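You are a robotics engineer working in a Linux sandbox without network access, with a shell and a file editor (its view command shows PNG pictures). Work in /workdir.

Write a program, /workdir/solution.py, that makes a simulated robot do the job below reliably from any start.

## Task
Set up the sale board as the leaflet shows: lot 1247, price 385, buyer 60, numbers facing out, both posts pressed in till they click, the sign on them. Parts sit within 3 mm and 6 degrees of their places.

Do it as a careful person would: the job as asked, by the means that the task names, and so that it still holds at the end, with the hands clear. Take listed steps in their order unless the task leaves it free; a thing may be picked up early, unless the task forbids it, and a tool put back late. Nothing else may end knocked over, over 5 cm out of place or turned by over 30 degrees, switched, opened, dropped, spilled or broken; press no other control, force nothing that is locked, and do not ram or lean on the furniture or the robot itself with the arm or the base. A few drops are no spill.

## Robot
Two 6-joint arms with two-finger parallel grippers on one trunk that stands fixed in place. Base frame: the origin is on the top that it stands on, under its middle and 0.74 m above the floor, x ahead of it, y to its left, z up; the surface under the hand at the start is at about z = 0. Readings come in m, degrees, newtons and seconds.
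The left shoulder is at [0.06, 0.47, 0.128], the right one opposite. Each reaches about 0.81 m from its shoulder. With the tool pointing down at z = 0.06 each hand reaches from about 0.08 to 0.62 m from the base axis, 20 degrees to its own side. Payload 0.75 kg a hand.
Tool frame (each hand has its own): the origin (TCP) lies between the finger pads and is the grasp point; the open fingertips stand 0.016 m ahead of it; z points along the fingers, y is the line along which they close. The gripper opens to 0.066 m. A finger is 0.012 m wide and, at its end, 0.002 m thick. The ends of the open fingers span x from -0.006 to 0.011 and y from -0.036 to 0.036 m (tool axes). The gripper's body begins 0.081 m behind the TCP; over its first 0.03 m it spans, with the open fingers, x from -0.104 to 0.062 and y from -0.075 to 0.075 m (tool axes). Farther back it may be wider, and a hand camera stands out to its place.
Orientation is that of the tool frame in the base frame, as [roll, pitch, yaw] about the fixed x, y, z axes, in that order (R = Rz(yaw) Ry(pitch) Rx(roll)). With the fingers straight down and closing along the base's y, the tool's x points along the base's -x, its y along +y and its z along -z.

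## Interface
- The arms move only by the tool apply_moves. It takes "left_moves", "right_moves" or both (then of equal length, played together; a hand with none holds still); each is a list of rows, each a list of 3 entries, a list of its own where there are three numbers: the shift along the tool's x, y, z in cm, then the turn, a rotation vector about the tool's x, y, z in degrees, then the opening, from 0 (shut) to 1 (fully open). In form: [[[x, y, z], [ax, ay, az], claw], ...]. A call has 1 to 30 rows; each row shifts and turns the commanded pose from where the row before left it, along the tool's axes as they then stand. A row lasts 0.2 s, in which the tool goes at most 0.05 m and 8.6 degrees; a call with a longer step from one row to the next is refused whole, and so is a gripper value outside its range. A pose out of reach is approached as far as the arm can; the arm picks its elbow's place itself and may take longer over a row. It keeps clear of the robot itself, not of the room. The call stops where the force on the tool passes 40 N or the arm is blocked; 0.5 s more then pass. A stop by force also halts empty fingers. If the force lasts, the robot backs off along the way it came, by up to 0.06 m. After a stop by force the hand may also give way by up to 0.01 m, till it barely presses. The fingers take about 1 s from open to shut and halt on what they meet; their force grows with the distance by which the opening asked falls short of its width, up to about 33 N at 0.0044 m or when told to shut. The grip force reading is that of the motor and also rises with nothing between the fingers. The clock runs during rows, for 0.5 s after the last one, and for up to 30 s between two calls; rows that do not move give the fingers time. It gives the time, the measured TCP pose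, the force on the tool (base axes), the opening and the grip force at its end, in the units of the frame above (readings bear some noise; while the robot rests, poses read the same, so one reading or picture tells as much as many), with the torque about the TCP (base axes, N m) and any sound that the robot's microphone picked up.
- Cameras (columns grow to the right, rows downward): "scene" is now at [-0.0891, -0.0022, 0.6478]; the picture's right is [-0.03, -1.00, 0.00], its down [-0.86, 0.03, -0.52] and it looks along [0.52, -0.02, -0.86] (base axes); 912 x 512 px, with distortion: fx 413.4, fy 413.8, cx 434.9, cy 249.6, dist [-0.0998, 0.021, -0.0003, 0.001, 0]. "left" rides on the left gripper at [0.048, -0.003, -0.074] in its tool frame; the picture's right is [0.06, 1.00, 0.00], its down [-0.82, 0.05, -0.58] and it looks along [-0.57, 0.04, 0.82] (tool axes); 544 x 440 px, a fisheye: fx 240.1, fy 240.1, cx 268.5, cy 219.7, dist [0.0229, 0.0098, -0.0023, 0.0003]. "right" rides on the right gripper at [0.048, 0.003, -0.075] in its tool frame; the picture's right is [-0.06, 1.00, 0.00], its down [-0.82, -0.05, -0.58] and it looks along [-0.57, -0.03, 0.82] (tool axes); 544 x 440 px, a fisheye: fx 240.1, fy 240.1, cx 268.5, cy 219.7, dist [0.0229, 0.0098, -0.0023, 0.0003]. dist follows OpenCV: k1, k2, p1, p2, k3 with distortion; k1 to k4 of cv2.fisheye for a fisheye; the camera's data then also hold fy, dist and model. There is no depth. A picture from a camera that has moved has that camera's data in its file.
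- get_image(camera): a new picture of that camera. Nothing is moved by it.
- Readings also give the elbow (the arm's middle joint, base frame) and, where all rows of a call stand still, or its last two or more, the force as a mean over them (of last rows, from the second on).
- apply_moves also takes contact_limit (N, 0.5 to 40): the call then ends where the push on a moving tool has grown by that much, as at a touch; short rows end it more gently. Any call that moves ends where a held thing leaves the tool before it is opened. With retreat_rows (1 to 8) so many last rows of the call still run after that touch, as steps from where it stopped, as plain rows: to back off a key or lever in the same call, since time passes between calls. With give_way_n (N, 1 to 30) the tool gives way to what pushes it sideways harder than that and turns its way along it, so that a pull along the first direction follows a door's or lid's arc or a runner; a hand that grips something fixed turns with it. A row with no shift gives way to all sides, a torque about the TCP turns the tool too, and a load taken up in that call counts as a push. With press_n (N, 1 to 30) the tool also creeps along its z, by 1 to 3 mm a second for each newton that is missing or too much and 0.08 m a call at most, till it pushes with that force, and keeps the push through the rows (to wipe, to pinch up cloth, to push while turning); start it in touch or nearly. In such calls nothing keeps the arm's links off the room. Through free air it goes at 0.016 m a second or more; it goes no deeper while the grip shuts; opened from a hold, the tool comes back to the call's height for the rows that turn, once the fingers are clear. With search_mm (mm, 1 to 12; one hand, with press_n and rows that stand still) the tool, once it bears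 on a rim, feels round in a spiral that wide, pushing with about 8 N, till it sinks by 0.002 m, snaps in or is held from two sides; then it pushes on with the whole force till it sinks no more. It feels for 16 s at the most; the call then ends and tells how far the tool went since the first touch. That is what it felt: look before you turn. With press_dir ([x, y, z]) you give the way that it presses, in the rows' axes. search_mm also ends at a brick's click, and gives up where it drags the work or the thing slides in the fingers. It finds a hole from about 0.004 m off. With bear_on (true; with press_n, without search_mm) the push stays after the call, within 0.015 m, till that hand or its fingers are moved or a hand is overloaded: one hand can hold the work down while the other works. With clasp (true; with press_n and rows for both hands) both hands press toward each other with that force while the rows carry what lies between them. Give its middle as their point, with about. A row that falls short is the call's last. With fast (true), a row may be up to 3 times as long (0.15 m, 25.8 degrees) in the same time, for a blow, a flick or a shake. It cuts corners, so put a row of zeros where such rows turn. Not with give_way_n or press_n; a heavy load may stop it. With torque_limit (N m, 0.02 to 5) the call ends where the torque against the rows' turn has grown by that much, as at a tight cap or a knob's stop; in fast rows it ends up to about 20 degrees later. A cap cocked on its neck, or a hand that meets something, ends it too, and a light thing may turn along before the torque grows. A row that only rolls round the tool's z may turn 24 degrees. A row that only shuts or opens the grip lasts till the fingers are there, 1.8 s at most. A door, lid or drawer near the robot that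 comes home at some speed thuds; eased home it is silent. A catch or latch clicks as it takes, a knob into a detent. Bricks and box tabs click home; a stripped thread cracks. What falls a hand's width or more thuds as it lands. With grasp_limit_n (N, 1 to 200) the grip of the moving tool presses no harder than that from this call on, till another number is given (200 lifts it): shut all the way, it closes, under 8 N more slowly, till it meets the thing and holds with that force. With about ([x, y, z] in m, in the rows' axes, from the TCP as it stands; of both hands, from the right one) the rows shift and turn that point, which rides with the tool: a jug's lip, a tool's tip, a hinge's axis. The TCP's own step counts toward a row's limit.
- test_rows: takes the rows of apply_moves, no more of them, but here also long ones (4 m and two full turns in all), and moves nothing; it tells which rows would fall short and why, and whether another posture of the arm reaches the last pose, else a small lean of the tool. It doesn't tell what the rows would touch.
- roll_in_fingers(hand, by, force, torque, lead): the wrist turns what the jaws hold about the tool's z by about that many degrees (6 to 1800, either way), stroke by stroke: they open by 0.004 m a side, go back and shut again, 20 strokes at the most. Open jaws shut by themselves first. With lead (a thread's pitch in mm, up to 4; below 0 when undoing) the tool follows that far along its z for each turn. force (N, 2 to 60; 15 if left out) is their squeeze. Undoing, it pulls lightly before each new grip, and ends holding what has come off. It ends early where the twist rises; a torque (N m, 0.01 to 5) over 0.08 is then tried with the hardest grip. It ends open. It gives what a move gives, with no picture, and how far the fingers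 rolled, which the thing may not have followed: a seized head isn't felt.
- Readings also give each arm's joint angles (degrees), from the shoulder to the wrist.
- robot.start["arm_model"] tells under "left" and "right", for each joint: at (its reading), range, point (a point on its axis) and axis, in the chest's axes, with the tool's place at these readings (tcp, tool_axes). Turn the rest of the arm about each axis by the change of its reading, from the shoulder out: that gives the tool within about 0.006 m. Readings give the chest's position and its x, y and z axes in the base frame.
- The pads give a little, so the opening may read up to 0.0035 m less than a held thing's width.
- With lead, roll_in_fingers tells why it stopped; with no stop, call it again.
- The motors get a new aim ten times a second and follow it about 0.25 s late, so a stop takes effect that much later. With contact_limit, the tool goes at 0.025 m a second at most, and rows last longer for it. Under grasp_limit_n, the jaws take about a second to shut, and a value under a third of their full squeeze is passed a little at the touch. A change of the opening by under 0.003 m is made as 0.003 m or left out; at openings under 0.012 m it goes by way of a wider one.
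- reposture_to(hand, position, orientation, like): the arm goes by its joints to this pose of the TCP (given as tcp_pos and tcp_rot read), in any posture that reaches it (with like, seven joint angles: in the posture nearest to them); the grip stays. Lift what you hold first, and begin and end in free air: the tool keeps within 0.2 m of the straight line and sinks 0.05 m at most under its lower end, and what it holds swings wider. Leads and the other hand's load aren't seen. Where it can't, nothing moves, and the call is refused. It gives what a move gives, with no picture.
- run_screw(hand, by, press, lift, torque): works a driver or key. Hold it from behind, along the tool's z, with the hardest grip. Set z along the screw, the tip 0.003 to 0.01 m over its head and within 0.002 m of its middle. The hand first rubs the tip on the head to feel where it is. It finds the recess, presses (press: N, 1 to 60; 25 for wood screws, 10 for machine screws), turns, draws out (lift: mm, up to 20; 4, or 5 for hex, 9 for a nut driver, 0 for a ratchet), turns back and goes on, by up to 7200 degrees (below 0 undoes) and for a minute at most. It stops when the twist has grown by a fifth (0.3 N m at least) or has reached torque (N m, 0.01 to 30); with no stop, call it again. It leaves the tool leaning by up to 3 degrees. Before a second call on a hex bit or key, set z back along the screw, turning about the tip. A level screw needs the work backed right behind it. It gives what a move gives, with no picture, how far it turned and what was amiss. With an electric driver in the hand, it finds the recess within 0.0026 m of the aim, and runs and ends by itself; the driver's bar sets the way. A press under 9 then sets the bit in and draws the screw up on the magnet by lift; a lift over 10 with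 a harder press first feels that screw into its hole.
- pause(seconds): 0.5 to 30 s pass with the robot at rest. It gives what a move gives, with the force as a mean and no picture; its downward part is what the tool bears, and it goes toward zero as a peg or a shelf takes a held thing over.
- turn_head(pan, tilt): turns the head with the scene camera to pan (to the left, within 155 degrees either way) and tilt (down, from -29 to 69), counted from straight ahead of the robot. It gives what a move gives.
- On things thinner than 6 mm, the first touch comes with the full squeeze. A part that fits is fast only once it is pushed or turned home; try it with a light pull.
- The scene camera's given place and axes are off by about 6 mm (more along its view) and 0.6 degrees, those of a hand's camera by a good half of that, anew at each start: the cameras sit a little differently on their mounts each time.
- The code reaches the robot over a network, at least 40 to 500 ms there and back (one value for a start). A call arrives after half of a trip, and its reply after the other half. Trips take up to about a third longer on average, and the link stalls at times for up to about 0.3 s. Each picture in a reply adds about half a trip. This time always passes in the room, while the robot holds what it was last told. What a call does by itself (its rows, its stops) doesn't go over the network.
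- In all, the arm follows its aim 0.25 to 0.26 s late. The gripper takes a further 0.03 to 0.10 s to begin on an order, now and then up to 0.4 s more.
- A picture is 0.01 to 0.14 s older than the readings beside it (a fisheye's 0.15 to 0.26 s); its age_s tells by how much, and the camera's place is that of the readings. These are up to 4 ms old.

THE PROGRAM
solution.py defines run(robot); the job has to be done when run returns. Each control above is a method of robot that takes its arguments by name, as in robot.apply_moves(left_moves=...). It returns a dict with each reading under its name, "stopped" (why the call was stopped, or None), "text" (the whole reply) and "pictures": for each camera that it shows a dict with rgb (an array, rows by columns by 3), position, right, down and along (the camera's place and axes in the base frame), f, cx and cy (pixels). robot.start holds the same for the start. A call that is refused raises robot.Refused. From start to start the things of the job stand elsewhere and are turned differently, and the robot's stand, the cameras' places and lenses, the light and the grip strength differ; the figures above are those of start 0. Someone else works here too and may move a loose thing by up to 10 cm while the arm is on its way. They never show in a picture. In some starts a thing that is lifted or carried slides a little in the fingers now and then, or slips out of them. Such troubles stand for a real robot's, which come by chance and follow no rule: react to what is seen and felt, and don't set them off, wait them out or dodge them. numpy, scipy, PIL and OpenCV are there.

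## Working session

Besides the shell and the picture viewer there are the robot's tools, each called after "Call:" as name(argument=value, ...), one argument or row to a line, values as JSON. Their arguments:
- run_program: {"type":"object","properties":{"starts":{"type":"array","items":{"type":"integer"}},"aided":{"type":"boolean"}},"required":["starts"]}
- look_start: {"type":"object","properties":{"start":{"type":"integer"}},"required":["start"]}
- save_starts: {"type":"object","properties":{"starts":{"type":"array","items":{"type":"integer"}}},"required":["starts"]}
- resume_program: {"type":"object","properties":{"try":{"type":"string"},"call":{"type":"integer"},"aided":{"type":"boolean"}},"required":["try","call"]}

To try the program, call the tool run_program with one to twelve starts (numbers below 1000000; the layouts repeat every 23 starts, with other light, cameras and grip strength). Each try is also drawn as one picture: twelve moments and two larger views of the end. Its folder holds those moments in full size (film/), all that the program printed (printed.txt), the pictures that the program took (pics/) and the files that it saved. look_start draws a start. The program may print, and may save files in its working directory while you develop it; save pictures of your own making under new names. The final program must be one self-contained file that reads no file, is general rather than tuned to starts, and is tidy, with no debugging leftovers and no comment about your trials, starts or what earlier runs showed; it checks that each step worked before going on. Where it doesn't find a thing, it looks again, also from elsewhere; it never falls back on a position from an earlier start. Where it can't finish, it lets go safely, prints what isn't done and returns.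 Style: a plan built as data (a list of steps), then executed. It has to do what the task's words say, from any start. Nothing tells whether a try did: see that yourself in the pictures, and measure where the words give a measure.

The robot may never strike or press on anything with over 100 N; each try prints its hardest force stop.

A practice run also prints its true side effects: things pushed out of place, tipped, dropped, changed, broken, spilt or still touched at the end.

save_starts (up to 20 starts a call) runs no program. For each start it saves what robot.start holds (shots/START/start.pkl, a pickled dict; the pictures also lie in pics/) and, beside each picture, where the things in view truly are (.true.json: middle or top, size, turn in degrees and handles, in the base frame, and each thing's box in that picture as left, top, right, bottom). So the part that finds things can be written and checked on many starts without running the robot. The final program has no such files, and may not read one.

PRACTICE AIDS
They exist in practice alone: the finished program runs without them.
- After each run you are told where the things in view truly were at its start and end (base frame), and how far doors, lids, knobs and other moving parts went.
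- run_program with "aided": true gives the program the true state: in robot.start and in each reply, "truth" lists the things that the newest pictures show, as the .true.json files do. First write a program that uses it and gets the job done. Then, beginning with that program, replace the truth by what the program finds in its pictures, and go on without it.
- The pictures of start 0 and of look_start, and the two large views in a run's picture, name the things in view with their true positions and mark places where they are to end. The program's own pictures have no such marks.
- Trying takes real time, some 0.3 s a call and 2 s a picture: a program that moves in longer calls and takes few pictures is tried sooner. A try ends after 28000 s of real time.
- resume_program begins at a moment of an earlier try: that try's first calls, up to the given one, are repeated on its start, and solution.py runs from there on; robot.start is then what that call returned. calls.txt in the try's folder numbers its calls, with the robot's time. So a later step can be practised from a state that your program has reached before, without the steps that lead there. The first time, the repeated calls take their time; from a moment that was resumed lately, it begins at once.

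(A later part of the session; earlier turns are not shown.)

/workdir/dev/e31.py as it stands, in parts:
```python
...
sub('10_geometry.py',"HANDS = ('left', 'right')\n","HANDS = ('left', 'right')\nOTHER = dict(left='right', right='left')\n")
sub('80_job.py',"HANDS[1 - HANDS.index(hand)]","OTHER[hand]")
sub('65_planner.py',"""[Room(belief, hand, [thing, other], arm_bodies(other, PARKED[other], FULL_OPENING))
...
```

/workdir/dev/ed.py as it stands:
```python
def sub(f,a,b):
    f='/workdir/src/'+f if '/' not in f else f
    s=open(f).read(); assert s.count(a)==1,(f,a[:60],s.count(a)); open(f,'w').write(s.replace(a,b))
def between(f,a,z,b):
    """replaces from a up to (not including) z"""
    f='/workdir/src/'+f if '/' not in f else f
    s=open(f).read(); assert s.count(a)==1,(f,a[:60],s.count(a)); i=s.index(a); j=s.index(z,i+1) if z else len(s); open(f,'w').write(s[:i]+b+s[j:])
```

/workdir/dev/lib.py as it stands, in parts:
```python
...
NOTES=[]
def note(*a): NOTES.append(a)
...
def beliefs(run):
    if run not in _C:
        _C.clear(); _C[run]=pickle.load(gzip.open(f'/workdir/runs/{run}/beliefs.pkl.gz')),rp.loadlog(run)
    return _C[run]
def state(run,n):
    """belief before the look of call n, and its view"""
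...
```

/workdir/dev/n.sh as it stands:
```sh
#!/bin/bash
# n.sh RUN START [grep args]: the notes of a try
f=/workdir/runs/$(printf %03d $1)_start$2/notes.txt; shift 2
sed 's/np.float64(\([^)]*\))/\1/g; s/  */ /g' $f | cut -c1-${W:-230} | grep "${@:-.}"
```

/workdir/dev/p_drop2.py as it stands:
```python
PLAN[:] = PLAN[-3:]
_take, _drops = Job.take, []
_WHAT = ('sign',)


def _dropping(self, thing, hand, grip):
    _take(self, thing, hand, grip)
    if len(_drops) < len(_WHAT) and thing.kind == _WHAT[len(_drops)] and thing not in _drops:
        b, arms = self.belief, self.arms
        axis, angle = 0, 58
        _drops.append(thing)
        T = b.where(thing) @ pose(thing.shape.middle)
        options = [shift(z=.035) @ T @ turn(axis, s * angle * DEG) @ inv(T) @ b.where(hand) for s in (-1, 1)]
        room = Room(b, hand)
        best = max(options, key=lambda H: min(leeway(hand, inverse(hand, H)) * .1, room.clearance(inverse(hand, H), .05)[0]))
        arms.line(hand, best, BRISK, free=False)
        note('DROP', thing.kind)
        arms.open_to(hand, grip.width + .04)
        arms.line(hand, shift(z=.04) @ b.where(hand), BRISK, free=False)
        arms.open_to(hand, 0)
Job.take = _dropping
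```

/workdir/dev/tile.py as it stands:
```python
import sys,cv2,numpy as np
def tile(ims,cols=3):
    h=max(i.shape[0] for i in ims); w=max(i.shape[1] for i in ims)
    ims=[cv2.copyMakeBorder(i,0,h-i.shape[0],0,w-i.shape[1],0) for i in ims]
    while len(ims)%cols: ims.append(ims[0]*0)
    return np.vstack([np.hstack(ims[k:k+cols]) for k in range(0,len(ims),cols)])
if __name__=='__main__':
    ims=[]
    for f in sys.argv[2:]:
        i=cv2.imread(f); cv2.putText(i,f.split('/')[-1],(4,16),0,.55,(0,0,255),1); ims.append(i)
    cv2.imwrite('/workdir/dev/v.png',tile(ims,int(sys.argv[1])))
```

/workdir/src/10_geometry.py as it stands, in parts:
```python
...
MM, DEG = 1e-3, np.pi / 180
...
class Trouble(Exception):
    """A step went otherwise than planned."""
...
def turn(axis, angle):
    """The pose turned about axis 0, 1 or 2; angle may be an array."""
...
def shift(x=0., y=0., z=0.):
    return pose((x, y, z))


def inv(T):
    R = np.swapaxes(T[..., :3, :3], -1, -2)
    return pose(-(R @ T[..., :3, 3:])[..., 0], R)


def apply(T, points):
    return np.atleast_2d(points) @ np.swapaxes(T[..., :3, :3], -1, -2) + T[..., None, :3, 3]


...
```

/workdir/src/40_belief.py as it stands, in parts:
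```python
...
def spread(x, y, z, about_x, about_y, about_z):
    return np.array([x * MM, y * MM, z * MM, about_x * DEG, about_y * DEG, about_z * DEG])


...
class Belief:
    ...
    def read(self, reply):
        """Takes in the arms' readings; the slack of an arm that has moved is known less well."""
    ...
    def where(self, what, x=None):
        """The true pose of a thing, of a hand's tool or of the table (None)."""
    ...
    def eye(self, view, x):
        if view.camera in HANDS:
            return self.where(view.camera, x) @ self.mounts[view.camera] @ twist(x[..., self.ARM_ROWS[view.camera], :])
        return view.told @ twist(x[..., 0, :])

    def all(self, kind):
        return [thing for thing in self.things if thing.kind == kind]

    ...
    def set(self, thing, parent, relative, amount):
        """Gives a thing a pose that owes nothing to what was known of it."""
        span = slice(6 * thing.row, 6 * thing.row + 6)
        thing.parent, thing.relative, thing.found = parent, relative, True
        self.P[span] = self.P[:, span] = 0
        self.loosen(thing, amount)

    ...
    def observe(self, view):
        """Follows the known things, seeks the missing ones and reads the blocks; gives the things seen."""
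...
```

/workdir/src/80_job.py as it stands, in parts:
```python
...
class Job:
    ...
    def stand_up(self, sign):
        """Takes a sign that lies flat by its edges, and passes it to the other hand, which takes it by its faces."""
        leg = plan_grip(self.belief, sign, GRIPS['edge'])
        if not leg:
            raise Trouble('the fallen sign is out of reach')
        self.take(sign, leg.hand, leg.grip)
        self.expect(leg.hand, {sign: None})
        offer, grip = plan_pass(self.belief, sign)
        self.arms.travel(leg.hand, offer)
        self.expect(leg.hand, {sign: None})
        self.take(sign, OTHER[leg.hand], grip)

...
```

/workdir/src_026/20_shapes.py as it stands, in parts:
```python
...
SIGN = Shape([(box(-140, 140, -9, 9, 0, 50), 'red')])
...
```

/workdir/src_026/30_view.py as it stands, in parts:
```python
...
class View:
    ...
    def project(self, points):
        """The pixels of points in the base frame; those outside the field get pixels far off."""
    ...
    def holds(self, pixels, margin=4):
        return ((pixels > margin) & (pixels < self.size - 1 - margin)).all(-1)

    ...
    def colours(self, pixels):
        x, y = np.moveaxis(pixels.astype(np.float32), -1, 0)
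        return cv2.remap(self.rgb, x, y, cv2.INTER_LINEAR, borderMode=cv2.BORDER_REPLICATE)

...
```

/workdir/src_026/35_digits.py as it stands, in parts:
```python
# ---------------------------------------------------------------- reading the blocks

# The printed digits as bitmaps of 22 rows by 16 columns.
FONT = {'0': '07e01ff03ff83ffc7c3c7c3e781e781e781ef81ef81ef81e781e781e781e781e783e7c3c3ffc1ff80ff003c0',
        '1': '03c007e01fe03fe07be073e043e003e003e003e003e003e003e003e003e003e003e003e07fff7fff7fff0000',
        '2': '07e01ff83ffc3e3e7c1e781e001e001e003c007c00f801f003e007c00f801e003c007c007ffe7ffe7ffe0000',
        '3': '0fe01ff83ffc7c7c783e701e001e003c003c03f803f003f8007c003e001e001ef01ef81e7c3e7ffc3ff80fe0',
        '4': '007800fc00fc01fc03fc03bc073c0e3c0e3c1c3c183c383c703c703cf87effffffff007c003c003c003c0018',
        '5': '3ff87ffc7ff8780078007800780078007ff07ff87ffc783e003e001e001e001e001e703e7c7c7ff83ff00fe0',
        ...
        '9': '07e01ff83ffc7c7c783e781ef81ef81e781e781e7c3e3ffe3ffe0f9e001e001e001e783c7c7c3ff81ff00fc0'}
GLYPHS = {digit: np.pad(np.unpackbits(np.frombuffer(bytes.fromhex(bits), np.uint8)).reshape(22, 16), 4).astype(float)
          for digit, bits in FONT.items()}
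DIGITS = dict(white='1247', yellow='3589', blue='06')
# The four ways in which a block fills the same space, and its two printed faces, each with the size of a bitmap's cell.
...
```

View /workdir/dev/v.png

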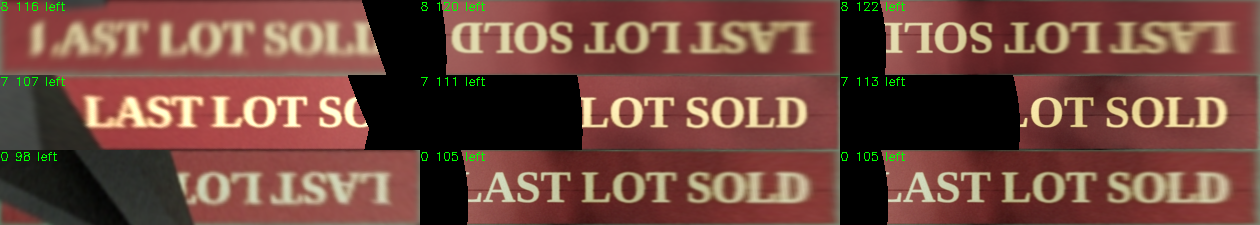

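```bash
cd /workdir/dev; cat > t_sg2.py <<'EOF'
from lib import *
acc=np.zeros((7,80)); cnt=np.zeros((7,80))
for run,n,flip in (('028_start8',120,1),('028_start8',122,1),('028_start7',111,0),('028_start7',113,0),('028_start0',103,0)):
    B,L=beliefs(run); n=min(k for k in B if k>=n); b,v=state(run,n); b.observe(v); v.eye=b.eye(v,b.x); t=b.stock[2]
    r,c=np.indices((21,240)); T=b.where(t); side=np.sign(apply(inv(T),v.eye[:3,3])[0,1])
    px=v.project(apply(T,np.stack([side*(119.5-c),0*c+9*side,25+(10-r)],-1).reshape(-1,3)*MM)).reshape(21,240,2)
    g=v.colours(px)[...,1]; ok=v.holds(px); 
    lo=cv2.blur(cv2.erode(np.where(ok,g,255).astype(np.float32),np.ones((21,31))),(21,21)); hi=cv2.blur(cv2.dilate(np.where(ok,g,0).astype(np.float32),np.ones((21,31))),(21,21))
    ink=np.clip((g-lo)/(hi-lo+1e-3),0,1).reshape(7,3,80,3).mean((1,3)); ok=ok.reshape(7,3,80,3).all((1,3))
    if flip: ink,ok=ink[::-1,::-1],ok[::-1,::-1]
    acc+=ink*ok; cnt+=ok
M=acc/cnt>.42
for row in M: print(''.join('#' if x else '.' for x in row))
print(np.packbits(M).tobytes().hex())
EOF
OMP_NUM_THREADS=1 python t_sg2.py
```

```text
####.....###...############..###.....#####.#######...####...####..###....#####..
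###......###..##..###.##..#...##....##...###..##.#...#..#..##..##..##....###.##.
###......####.####....##......##....##...##...##.....###..###..###.##....###.###
###.....#####..####...##......##....##...##...##......###.##...###.##....###.###
###.....#####....###..##......##....##...##...##........####...###.##....##..###
###..####..#####..##..##......##..#.##...##...##.....#..##.##..##..##..#.###.##.
#########..########..####....######..#####...###.....####...####..############..
f071ffe707dfc78f387ce0733b230c7344999876e07bc3030c630739d877e0f9e3030c6303b1d877e0f873030c6300f1d867e79f33032c6304d99976ff9fe787e7c7078f3ffc
```

```bash
cd /workdir/dev; cat > e33.py <<'EOF'
from ed import *
sub('35_digits.py',"reading the blocks\n\n",'''reading

def bitmap(bits, columns):
    return np.unpackbits(np.frombuffer(bytes.fromhex(bits), np.uint8)).reshape(-1, columns).astype(float)


# The sign's lettering, in cells of 3 mm.
LETTERING = bitmap('f071ffe707dfc78f387ce0733b230c7344999876e07bc3030c630739d877e0f9e3030c'
                   '6303b1d877e0f873030c6300f1d867e79f33032c6304d99976ff9fe787e7c7078f3ffc', 80)
''')
between('35_digits.py',"GLYPHS = ","DIGITS = ","GLYPHS = {digit: np.pad(bitmap(bits, 16), 4) for digit, bits in FONT.items()}\n")
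s=open('/workdir/src/35_digits.py').read()
s+='''

def upside_down(view, T):
    """Whether the lettering shows upside down on the sign at T."""
    rows, columns = np.indices(LETTERING.shape)
    side = np.sign(apply(inv(T), view.eye[:3, 3])[0, 1])
    pixels = view.project(apply(T, np.dstack([side * (118.5 - 3 * columns), 0 * rows + 9 * side, 34 - 3 * rows]) * MM))
    shown = view.holds(pixels)
    _, upright, inverted = np.corrcoef([view.colours(pixels)[shown, 1], LETTERING[shown], np.flip(LETTERING)[shown]])[0]
    note('lettering', upright, inverted)  #dev
    if not abs(upright - inverted) > .1:
        raise Trouble('the sign cannot be read')
    return inverted > upright
'''
open('/workdir/src/35_digits.py','w').write(s)
sub('80_job.py',"""        offer, grip = plan_pass""","""        if upside_down(self.view, self.belief.where(sign)):
            flipped = sign.relative @ shift(z=SIGN.high[2]) @ turn(1, np.pi)
            self.belief.set(sign, leg.hand, flipped, spread(1, 1, 1, .5, .5, .5))
        offer, grip = plan_pass""")
EOF
python e33.py; cat > t_sg3.py <<'EOF'
from lib import *
for run,n in (('028_start8',125),('028_start7',116),('028_start0',108)):
    B,L=beliefs(run); n=min(k for k in B if k>=n); b,v=state(run,n); b.observe(v); t=b.stock[2]; print(t.parent,upside_down(v,b.where(t)),NOTES[-1])
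EOF
OMP_NUM_THREADS=1 python t_sg3.py; sed -i 's/axis, angle = 0, 58/axis, angle = 0, 62/' p_drop2.py; cd ..; python dev/build.py dev/p_drop2.py
```

```text
left True ('lettering', np.float64(0.08661906692576647), np.float64(0.8577941874892137))
left False ('lettering', np.float64(0.804084764798774), np.float64(0.03579229949425304))
left False ('lettering', np.float64(0.8210525334329901), np.float64(0.17434152489661858))
2104 lines
```

Call:
run_program(
  starts=[1,3,8,11,13],
  aided=true,
)

```text
start 1: the program ran to its end; ended at 327 s after 154 calls; force stops 0; side effects: none; picture: runs/029_start1/film.png
truly, at the start (base frame, m): stepped board middle [0.321, -0.013, 0.066], turned -90.0 degrees; figure three block middle [0.253, 0.274, 0.028], turned -29.0 degrees; figure one block middle [0.152, 0.142, 0.028], turned -42.0 degrees; figure zero block middle [0.277, 0.356, 0.028], turned 20.0 degrees; figure seven block middle [0.1, 0.001, 0.028], turned -78.0 degrees; figure five block middle [0.12, 0.28, 0.028], turned -156.0 degrees; figure four block middle [0.144, -0.303, 0.028], turned -159.0 degrees; figure six block middle [0.261, -0.457, 0.028], turned 153.0 degrees; figure eight block middle [0.154, -0.055, 0.028], turned -24.0 degrees; figure two block middle [0.284, -0.255, 0.028], turned 22.0 degrees; red sign middle [0.549, 0.183, 0.025], turned 106.0 degrees; brass post middle [0.394, -0.236, 0.052], turned -108.0 degrees; brass post middle [0.376, -0.289, 0.052], turned -108.0 degrees; post holder middle [0.385, -0.262, 0.012], turned -108.0 degrees; figure nine block middle [0.305, 0.273, 0.028], turned -87.0 degrees; leaflet middle [0.579, -0.371, 0.133], turned -102.0 degrees
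truly, at the end (base frame, m): stepped board middle [0.319, -0.013, 0.066], turned -89.0 degrees; figure three block middle [0.253, 0.274, 0.028], turned -29.0 degrees; figure one block middle [0.152, 0.142, 0.028], turned -42.0 degrees; figure zero block middle [0.277, 0.356, 0.028], turned 20.0 degrees; figure seven block middle [0.1, 0.001, 0.028], turned -78.0 degrees; figure five block middle [0.12, 0.28, 0.028], turned -156.0 degrees; figure four block middle [0.144, -0.303, 0.028], turned -159.0 degrees; figure six block middle [0.261, -0.457, 0.028], turned 153.0 degrees; figure eight block middle [0.154, -0.055, 0.028], turned -24.0 degrees; figure two block middle [0.284, -0.255, 0.028], turned 22.0 degrees; red sign middle [0.402, -0.011, 0.173], turned 91.0 degrees; brass post middle [0.401, 0.108, 0.121], turned 151.0 degrees; brass post middle [0.404, -0.132, 0.121], turned -151.0 degrees; figure nine block middle [0.305, 0.273, 0.028], turned -87.0 degrees; dome nut middle [0.135, 0.635, 0.011], turned -56.0 degrees; middle cheek middle [0.265, 0.709, 0.014], turned -90.0 degrees
At the sign: the sign has slipped from the fingers.
The sale board is set up.
calls 155 pictures 47 t 326.8 cpu 31

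start 3: the program ran to its end; ended at 940 s after 271 calls; force stops 6, the hardest at 40 N; side effects: none; picture: runs/029_start3/film.png
truly, at the start (base frame, m): stepped board middle [0.39, -0.041, 0.066], turned 93.0 degrees; figure three block middle [0.228, 0.394, 0.028], turned 130.0 degrees; figure one block middle [0.139, 0.083, 0.028], turned 103.0 degrees; figure zero block middle [0.487, 0.327, 0.028], turned -52.0 degrees; figure seven block middle [0.189, 0.038, 0.028], turned 142.0 degrees; figure five block middle [0.487, 0.273, 0.028], turned -16.0 degrees; figure four block middle [0.099, 0.057, 0.028], turned -84.0 degrees; figure six block middle [0.419, -0.418, 0.028], turned -171.0 degrees; figure eight block middle [0.128, -0.202, 0.028], turned -67.0 degrees; figure two block middle [0.196, -0.226, 0.028], turned -45.0 degrees; red sign middle [0.398, 0.162, 0.025], turned -1.0 degrees; brass post middle [0.249, -0.335, 0.052], turned -55.0 degrees; brass post middle [0.281, -0.38, 0.052], turned -55.0 degrees; post holder middle [0.265, -0.358, 0.012], turned -55.0 degrees; figure nine block middle [0.305, 0.273, 0.028], turned -87.0 degrees; leaflet middle [0.622, -0.402, 0.133], turned -92.0 degrees
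truly, at the end (base frame, m): stepped board middle [0.387, 0.085, 0.078], turned 76.0 degrees; figure three block middle [0.228, 0.394, 0.028], turned 130.0 degrees; figure one block middle [0.139, 0.083, 0.028], turned 103.0 degrees; figure zero block middle [0.487, 0.327, 0.028], turned -52.0 degrees; figure seven block middle [0.189, 0.038, 0.028], turned 142.0 degrees; figure five block middle [0.487, 0.273, 0.028], turned -16.0 degrees; figure four block middle [0.099, 0.057, 0.028], turned -84.0 degrees; figure six block middle [0.419, -0.418, 0.028], turned -171.0 degrees; figure eight block middle [0.128, -0.202, 0.028], turned -67.0 degrees; figure two block middle [0.474, -0.308, 0.028], turned 4.0 degrees; red sign middle [0.399, 0.188, 0.009], turned -1.0 degrees; brass post middle [0.277, -0.016, 0.126], turned 1.0 degrees; brass post middle [0.333, 0.217, 0.143], turned 46.0 degrees; post holder middle [0.262, -0.359, 0.012], turned -54.0 degrees; figure nine block middle [0.305, 0.273, 0.028], turned -87.0 degrees; dome nut middle [0.135, 0.635, 0.011], turned -56.0 degrees
At the right post: the left hand was held up on its way.
At the right post: the left hand was held up on its way.
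At the right post: the left hand was held up on its way.
At the right post: the left hand was held up on its way.
At the right post: the left hand was held up on its way.
At the right post: the post has slipped from the fingers.
At the right post: the board has moved.
At the right post: the board has moved.
At the right post: the board has moved.
At the right post: the board has moved.
At the right post: the board has moved.
Not done: the right post, the sign.
calls 272 pictures 93 t 940.3 cpu 298

start 8: the program ran to its end; ended at 343 s after 188 calls; force stops 0; side effects: none; picture: runs/029_start8/film.png
truly, at the start (base frame, m): stepped board middle [0.263, 0.064, 0.066], turned -90.0 degrees; figure three block middle [0.122, -0.017, 0.028], turned 130.0 degrees; figure one block middle [0.1, 0.191, 0.028], turned 37.0 degrees; figure zero block middle [0.327, 0.314, 0.028], turned -174.0 degrees; figure seven block middle [0.203, 0.351, 0.028], turned 179.0 degrees; figure five block middle [0.309, 0.259, 0.028], turned 53.0 degrees; figure four block middle [0.251, -0.147, 0.028], turned 113.0 degrees; figure six block middle [0.342, -0.135, 0.028], turned -143.0 degrees; figure eight block middle [0.129, -0.27, 0.028], turned 144.0 degrees; figure two block middle [0.197, -0.13, 0.028], turned 15.0 degrees; red sign middle [0.447, 0.404, 0.025], turned -4.0 degrees; brass post middle [0.206, -0.308, 0.052], turned -90.0 degrees; brass post middle [0.206, -0.364, 0.052], turned -90.0 degrees; post holder middle [0.206, -0.336, 0.012], turned -90.0 degrees; figure nine block middle [0.255, 0.323, 0.028], turned -87.0 degrees; leaflet middle [0.556, -0.297, 0.133], turned -92.0 degrees
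truly, at the end (base frame, m): stepped board middle [0.263, 0.064, 0.066], turned -90.0 degrees; figure three block middle [0.122, -0.017, 0.028], turned 130.0 degrees; figure one block middle [0.1, 0.191, 0.028], turned 37.0 degrees; figure zero block middle [0.327, 0.314, 0.028], turned -174.0 degrees; figure seven block middle [0.203, 0.351, 0.028], turned 179.0 degrees; figure five block middle [0.309, 0.259, 0.028], turned 53.0 degrees; figure four block middle [0.251, -0.147, 0.028], turned 113.0 degrees; figure six block middle [0.342, -0.135, 0.028], turned -143.0 degrees; figure eight block middle [0.129, -0.27, 0.028], turned 144.0 degrees; figure two block middle [0.197, -0.13, 0.028], turned 15.0 degrees; red sign middle [0.348, 0.065, 0.173], turned 90.0 degrees; brass post middle [0.347, 0.184, 0.121], turned 179.0 degrees; brass post middle [0.347, -0.056, 0.121], turned 96.0 degrees; figure nine block middle [0.255, 0.323, 0.028], turned -87.0 degrees; post holder middle [0.206, -0.336, 0.012], turned -90.0 degrees; dome nut middle [0.085, 0.685, 0.011], turned -56.0 degrees
At the sign: the sign has slipped from the fingers.
The sale board is set up.
calls 189 pictures 57 t 342.4 cpu 39

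start 11: the program ran to its end; ended at 398 s after 199 calls; force stops 10, the hardest at 40 N; side effects: none; picture: runs/029_start11/film.png
truly, at the start (base frame, m): stepped board middle [0.318, -0.069, 0.066], turned 87.0 degrees; figure three block middle [0.155, -0.16, 0.028], turned -170.0 degrees; figure one block middle [0.525, 0.154, 0.028], turned 8.0 degrees; figure zero block middle [0.136, 0.202, 0.028], turned 100.0 degrees; figure seven block middle [0.129, -0.065, 0.028], turned -63.0 degrees; figure five block middle [0.151, 0.051, 0.028], turned -50.0 degrees; figure four block middle [0.389, -0.297, 0.028], turned 169.0 degrees; figure six block middle [0.287, -0.402, 0.028], turned -158.0 degrees; figure eight block middle [0.205, -0.416, 0.028], turned 98.0 degrees; figure two block middle [0.316, -0.3, 0.028], turned -106.0 degrees; red sign middle [0.31, 0.287, 0.025], turned -91.0 degrees; brass post middle [0.234, -0.273, 0.052], turned -77.0 degrees; brass post middle [0.247, -0.328, 0.052], turned -77.0 degrees; leaflet middle [0.546, -0.38, 0.133], turned -88.0 degrees; outer cheek middle [0.312, 0.653, 0.015], turned -90.0 degrees; plate rest middle [0.265, 0.655, 0.006], turned -90.0 degrees
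truly, at the end (base frame, m): stepped board middle [0.374, 0.171, 0.066], turned 64.0 degrees; figure three block middle [0.155, -0.16, 0.028], turned -170.0 degrees; figure one block middle [0.525, 0.154, 0.028], turned 8.0 degrees; figure zero block middle [0.136, 0.202, 0.028], turned 100.0 degrees; figure seven block middle [0.129, -0.065, 0.028], turned -63.0 degrees; figure five block middle [0.151, 0.051, 0.028], turned -50.0 degrees; figure four block middle [0.389, -0.297, 0.028], turned 169.0 degrees; figure six block middle [0.287, -0.402, 0.028], turned -158.0 degrees; figure eight block middle [0.205, -0.416, 0.028], turned 98.0 degrees; figure two block middle [0.316, -0.3, 0.028], turned -106.0 degrees; red sign middle [0.289, 0.386, 0.025], turned -89.0 degrees; brass post middle [0.245, 0.101, 0.121], turned -162.0 degrees; brass post middle [0.369, 0.401, 0.007], turned -127.0 degrees; post holder middle [0.24, -0.301, 0.012], turned -78.0 degrees; middle cheek middle [0.215, 0.659, 0.014], turned -90.0 degrees; outer cheek middle [0.312, 0.653, 0.015], turned -90.0 degrees
At the right post: the left hand was held up on its way.
At the right post: the left hand was held up on its way.
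At the right post: the left hand was held up on its way.
At the right post: the left hand was held up on its way.
At the right post: the left hand was held up on its way.
At the right post: the left hand was held up on its way.
At the right post: the left hand was held up on its way.
At the right post: the left hand was held up on its way.
At the right post: the left hand was held up on its way.
At the right post: the left hand was held up on its way.
At the right post: the post does not show where it should.
At the right post: there is no way on for the post.
Not done: the right post, the sign.
calls 200 pictures 61 t 398.2 cpu 114

start 13: the program ran to its end; ended at 313 s after 149 calls; force stops 0; side effects: none; picture: runs/029_start13/film.png
truly, at the start (base frame, m): stepped board middle [0.299, -0.084, 0.066], turned -88.0 degrees; figure three block middle [0.364, 0.197, 0.028], turned -92.0 degrees; figure one block middle [0.294, 0.325, 0.028], turned -91.0 degrees; figure zero block middle [0.187, 0.304, 0.028], turned 93.0 degrees; figure seven block middle [0.142, 0.178, 0.028], turned -167.0 degrees; figure five block middle [0.305, 0.134, 0.028], turned 95.0 degrees; figure four block middle [0.167, -0.348, 0.028], turned 148.0 degrees; figure six block middle [0.215, -0.288, 0.028], turned 90.0 degrees; figure eight block middle [0.481, -0.187, 0.028], turned 32.0 degrees; figure two block middle [0.127, -0.168, 0.028], turned 140.0 degrees; red sign middle [0.52, 0.198, 0.025], turned -79.0 degrees; brass post middle [0.297, -0.303, 0.052], turned -77.0 degrees; brass post middle [0.31, -0.357, 0.052], turned -77.0 degrees; post holder middle [0.304, -0.33, 0.012], turned -77.0 degrees; middle cheek middle [0.265, 0.659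, 0.014], turned -90.0 degrees; outer cheek middle [0.362, 0.653, 0.015], turned -90.0 degrees
truly, at the end (base frame, m): stepped board middle [0.299, -0.084, 0.066], turned -88.0 degrees; figure three block middle [0.364, 0.197, 0.028], turned -92.0 degrees; figure one block middle [0.294, 0.325, 0.028], turned -91.0 degrees; figure zero block middle [0.187, 0.304, 0.028], turned 93.0 degrees; figure seven block middle [0.142, 0.178, 0.028], turned -167.0 degrees; figure five block middle [0.305, 0.134, 0.028], turned 95.0 degrees; figure four block middle [0.167, -0.348, 0.028], turned 148.0 degrees; figure six block middle [0.215, -0.288, 0.028], turned 90.0 degrees; figure eight block middle [0.481, -0.187, 0.028], turned 32.0 degrees; figure two block middle [0.127, -0.168, 0.028], turned 140.0 degrees; red sign middle [0.382, -0.082, 0.173], turned 92.0 degrees; brass post middle [0.379, 0.038, 0.121], turned 65.0 degrees; brass post middle [0.387, -0.201, 0.121], turned -43.0 degrees; post holder middle [0.303, -0.33, 0.012], turned -78.0 degrees; dome nut middle [0.135, 0.585, 0.011], turned -56.0 degrees; middle cheek middle [0.265, 0.659, 0.014], turned -90.0 degrees
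At the sign: the sign has slipped from the fingers.
At the sign: the sign has slipped from the fingers.
The sale board is set up.
calls 150 pictures 47 t 312.1 cpu 30
```

```bash
cd /workdir/dev; for s in 3 11; do echo "== $s"; W=230 ./n.sh 29 $s "" | sed -n '/the right post/,$p' | grep -v "home" | head -36; done
```

```text
== 3
[45 t=104.8] ===== the right post
[45 t=104.8] plan 1.3 [(0, 'r', 105, 0.4), (2, 'r', 105, 0.9)]
[50 t=115.8] shut post 12.8 for 14.0
[51 t=117.6] plan 0.9 [(0, 'r', 208, 0.4), (2, 'r', 208, 0.9)]
[61 t=135.2] touched 3.4 [-0.1 -0.1]
[62 t=136.4] entered 6.6 [ 0.1 -0.3]
[63 t=139.0] lowered to 1.0 3 [ 3. 4. 12.]
[66 t=143.2] put post [-0.24 0.78 0.46 1.16 0.55 -0.22] (58, 0.9)
[68 t=150.4] miss scene holder 12 0.15 [(58, 0.71, 0.97, 1), (58, 1.0, 0.99, 0)]
[68 t=150.4] miss scene post 13 3.0 [(25, 0.43, 1.0, 0), (26, 0.78, 1.0, 4)]
[68 t=150.4] ===== the right post
[68 t=150.4] plan 0.0 [(0, 'l', 71, 0.0), (21, 'l', 71, 0.0)]
[72 t=160.4] miss left post 13 3.0 [(81, 0.43, 1.0, 1), (87, 0.91, 0.95, 3)]
[75 t=164.5] shut post 12.8 for 14.0
[76 t=166.5] plan 0.0 [(0, 'l', 208, 0.0), (11, 'l', 208, 0.0)]
[83 t=183.4] touched 3.1 [-0.2 0.5]
[84 t=184.9] entered 7.9 [ 0.4 -0.2]
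[85 t=186.9] apply_moves {'heard': 'snap'}
[85 t=186.9] lowered to 0.6 3 [ 3. -5. 14.]
[88 t=191.2] put post [ 0.34 -0.06 0.17 -0.05 -0.24 1.11] (55, 0.9)
[91 t=203.1] miss scene post 13 3.0 [(26, 0.39, 1.0, 0), (22, 0.89, 1.0, 3)]
[91 t=203.1] ===== the right post
[91 t=203.1] plan 0.1 [(0, 'l', 113, 0.0), (10, 'l', 113, 0.1)]
[95 t=213.4] miss left post 13 3.0 [(80, 0.5, 1.0, 2), (91, 0.95, 0.94, 3)]
[97 t=215.8] miss left post 13 3.0 [(81, 0.75, 0.95, 1), (85, 0.95, 0.96, 0)]
[98 t=217.7] shut post 12.8 for 14.0
[99 t=219.7] plan 0.1 [(0, 'l', 208, 0.0), (1, 'l', 208, 0.1)]
[100 t=222.2] apply_moves {'stopped': 'stopped in row 9 (left hand): the force on the tool passed its limit at 40 N (the readings are from after the stop); the commanded pose is now the measured one'}
[100 t=222.2] gap 49.3 0.045
[100 t=222.2] TROUBLE the left hand was held up on its way 
[102 t=224.2] miss left board 9 0.15 [(160, 0.06, 0.82, 1), (201, 0.22, 0.94, 11)]
[102 t=224.2] lost board 9
[102 t=224.2] miss left post 13 0.3 [(97, 0.37, 0.71, 4), (93, 0.68, 1.0, 15)]
[102 t=224.2] miss left post 13 14.999999999999998 [(93, 0.68, 1.0, 15), (94, 0.75, 0.99, 1)]
[104 t=230.7] apply_moves {'stopped': 'stopped in row 8 (left hand): the force on the tool passed its limit at 40 N (the readings are from after the stop); the commanded pose is now the measured one'}
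[104 t=230.7] gap 380.8 0.045
== 11
[46 t=91.4] ===== the right post
[46 t=91.4] plan 0.6 [(0, 'r', 4, 0.1), (1, 'r', 4, 0.5)]
[51 t=101.0] shut post 12.9 for 14.0
[52 t=102.6] plan 0.5 [(0, 'r', 208, 0.1), (1, 'r', 208, 0.5)]
[70 t=125.0] touched 3.1 [0. 0.5]
[71 t=125.9] entered 8.0 [ 0. -0.1]
[72 t=127.7] lowered to 2.9 3 [ 5. 15. 2.]
[73 t=129.3] lowered to 1.6 9 [ 5. 15. 13.]
[76 t=132.1] put post [-0.21 -0.32 0.41 -0.13 0.59 0.21] (65, 0.81)
[78 t=138.1] miss scene post 13 3.0 [(21, 0.3, 1.0, 1), (16, 0.9, 1.0, 4)]
[78 t=138.1] ===== the right post
[78 t=138.1] plan 0.0 [(0, 'l', 89, 0.0), (10, 'l', 89, 0.0)]
[82 t=148.0] miss left post 13 3.0 [(46, 0.45, 1.0, 1), (36, 0.73, 1.0, 5)]
[84 t=149.8] miss left post 13 3.0 [(44, 0.48, 1.0, 1), (49, 0.86, 1.0, 0)]
[86 t=151.8] miss left post 13 3.0 [(72, 0.47, 1.0, 0), (55, 0.59, 1.0, 7)]
[86 t=151.8] miss left post 13 20.0 [(55, 0.59, 1.0, 7), (65, 0.77, 1.0, 1)]
[87 t=153.5] shut post 12.8 for 14.0
[88 t=155.3] plan 0.0 [(0, 'l', 208, 0.0), (13, 'l', 208, 0.0)]
[92 t=164.5] miss left post 13 14.999999999999998 [(81, 0.72, 1.0, 1), (77, 0.85, 1.0, 1)]
[94 t=166.4] miss left post 13 14.999999999999998 [(81, 0.67, 1.0, 0), (82, 0.83, 1.0, 1)]
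[95 t=169.9] touched 4.1 [-0. -0.1]
[96 t=170.9] entered 8.2 [0.6 0.1]
[97 t=172.6] lowered to -2.5 3 [ 0. -1. 4.]
[100 t=175.4] put post [ 0.1 0.02 0.32 -0.27 -0.26 -0.79] (53, 0.8)
[102 t=181.5] miss scene post 13 3.0 [(25, 0.41, 1.0, 0), (19, 0.85, 1.0, 5)]
[102 t=181.5] ===== the right post
[102 t=181.5] plan 0.0 [(0, 'l', 77, 0.0), (2, 'l', 77, 0.0)]
[106 t=190.8] miss left post 13 3.0 [(77, 0.27, 1.0, 6), (65, 0.87, 0.99, 6)]
[108 t=192.5] miss left white 15 0.15 [(14, 0.88, 0.0, 1), (14, 1.0, 0.0, 0)]
[109 t=194.1] shut post 12.9 for 14.0
[110 t=195.5] plan 0.0 [(0, 'l', 208, 0.0), (4, 'l', 208, 0.0)]
[114 t=206.8] touched 4.0 [-0.3 -0.8]
[115 t=208.0] entered 7.4 [0. 0.4]
[116 t=210.0] apply_moves {'heard': 'snap'}
[116 t=210.0] lowered to 2.6 3 [ 2. -6. 15.]
[117 t=211.3] lowered to 0.3 9 [-2. 3. 21.]
```

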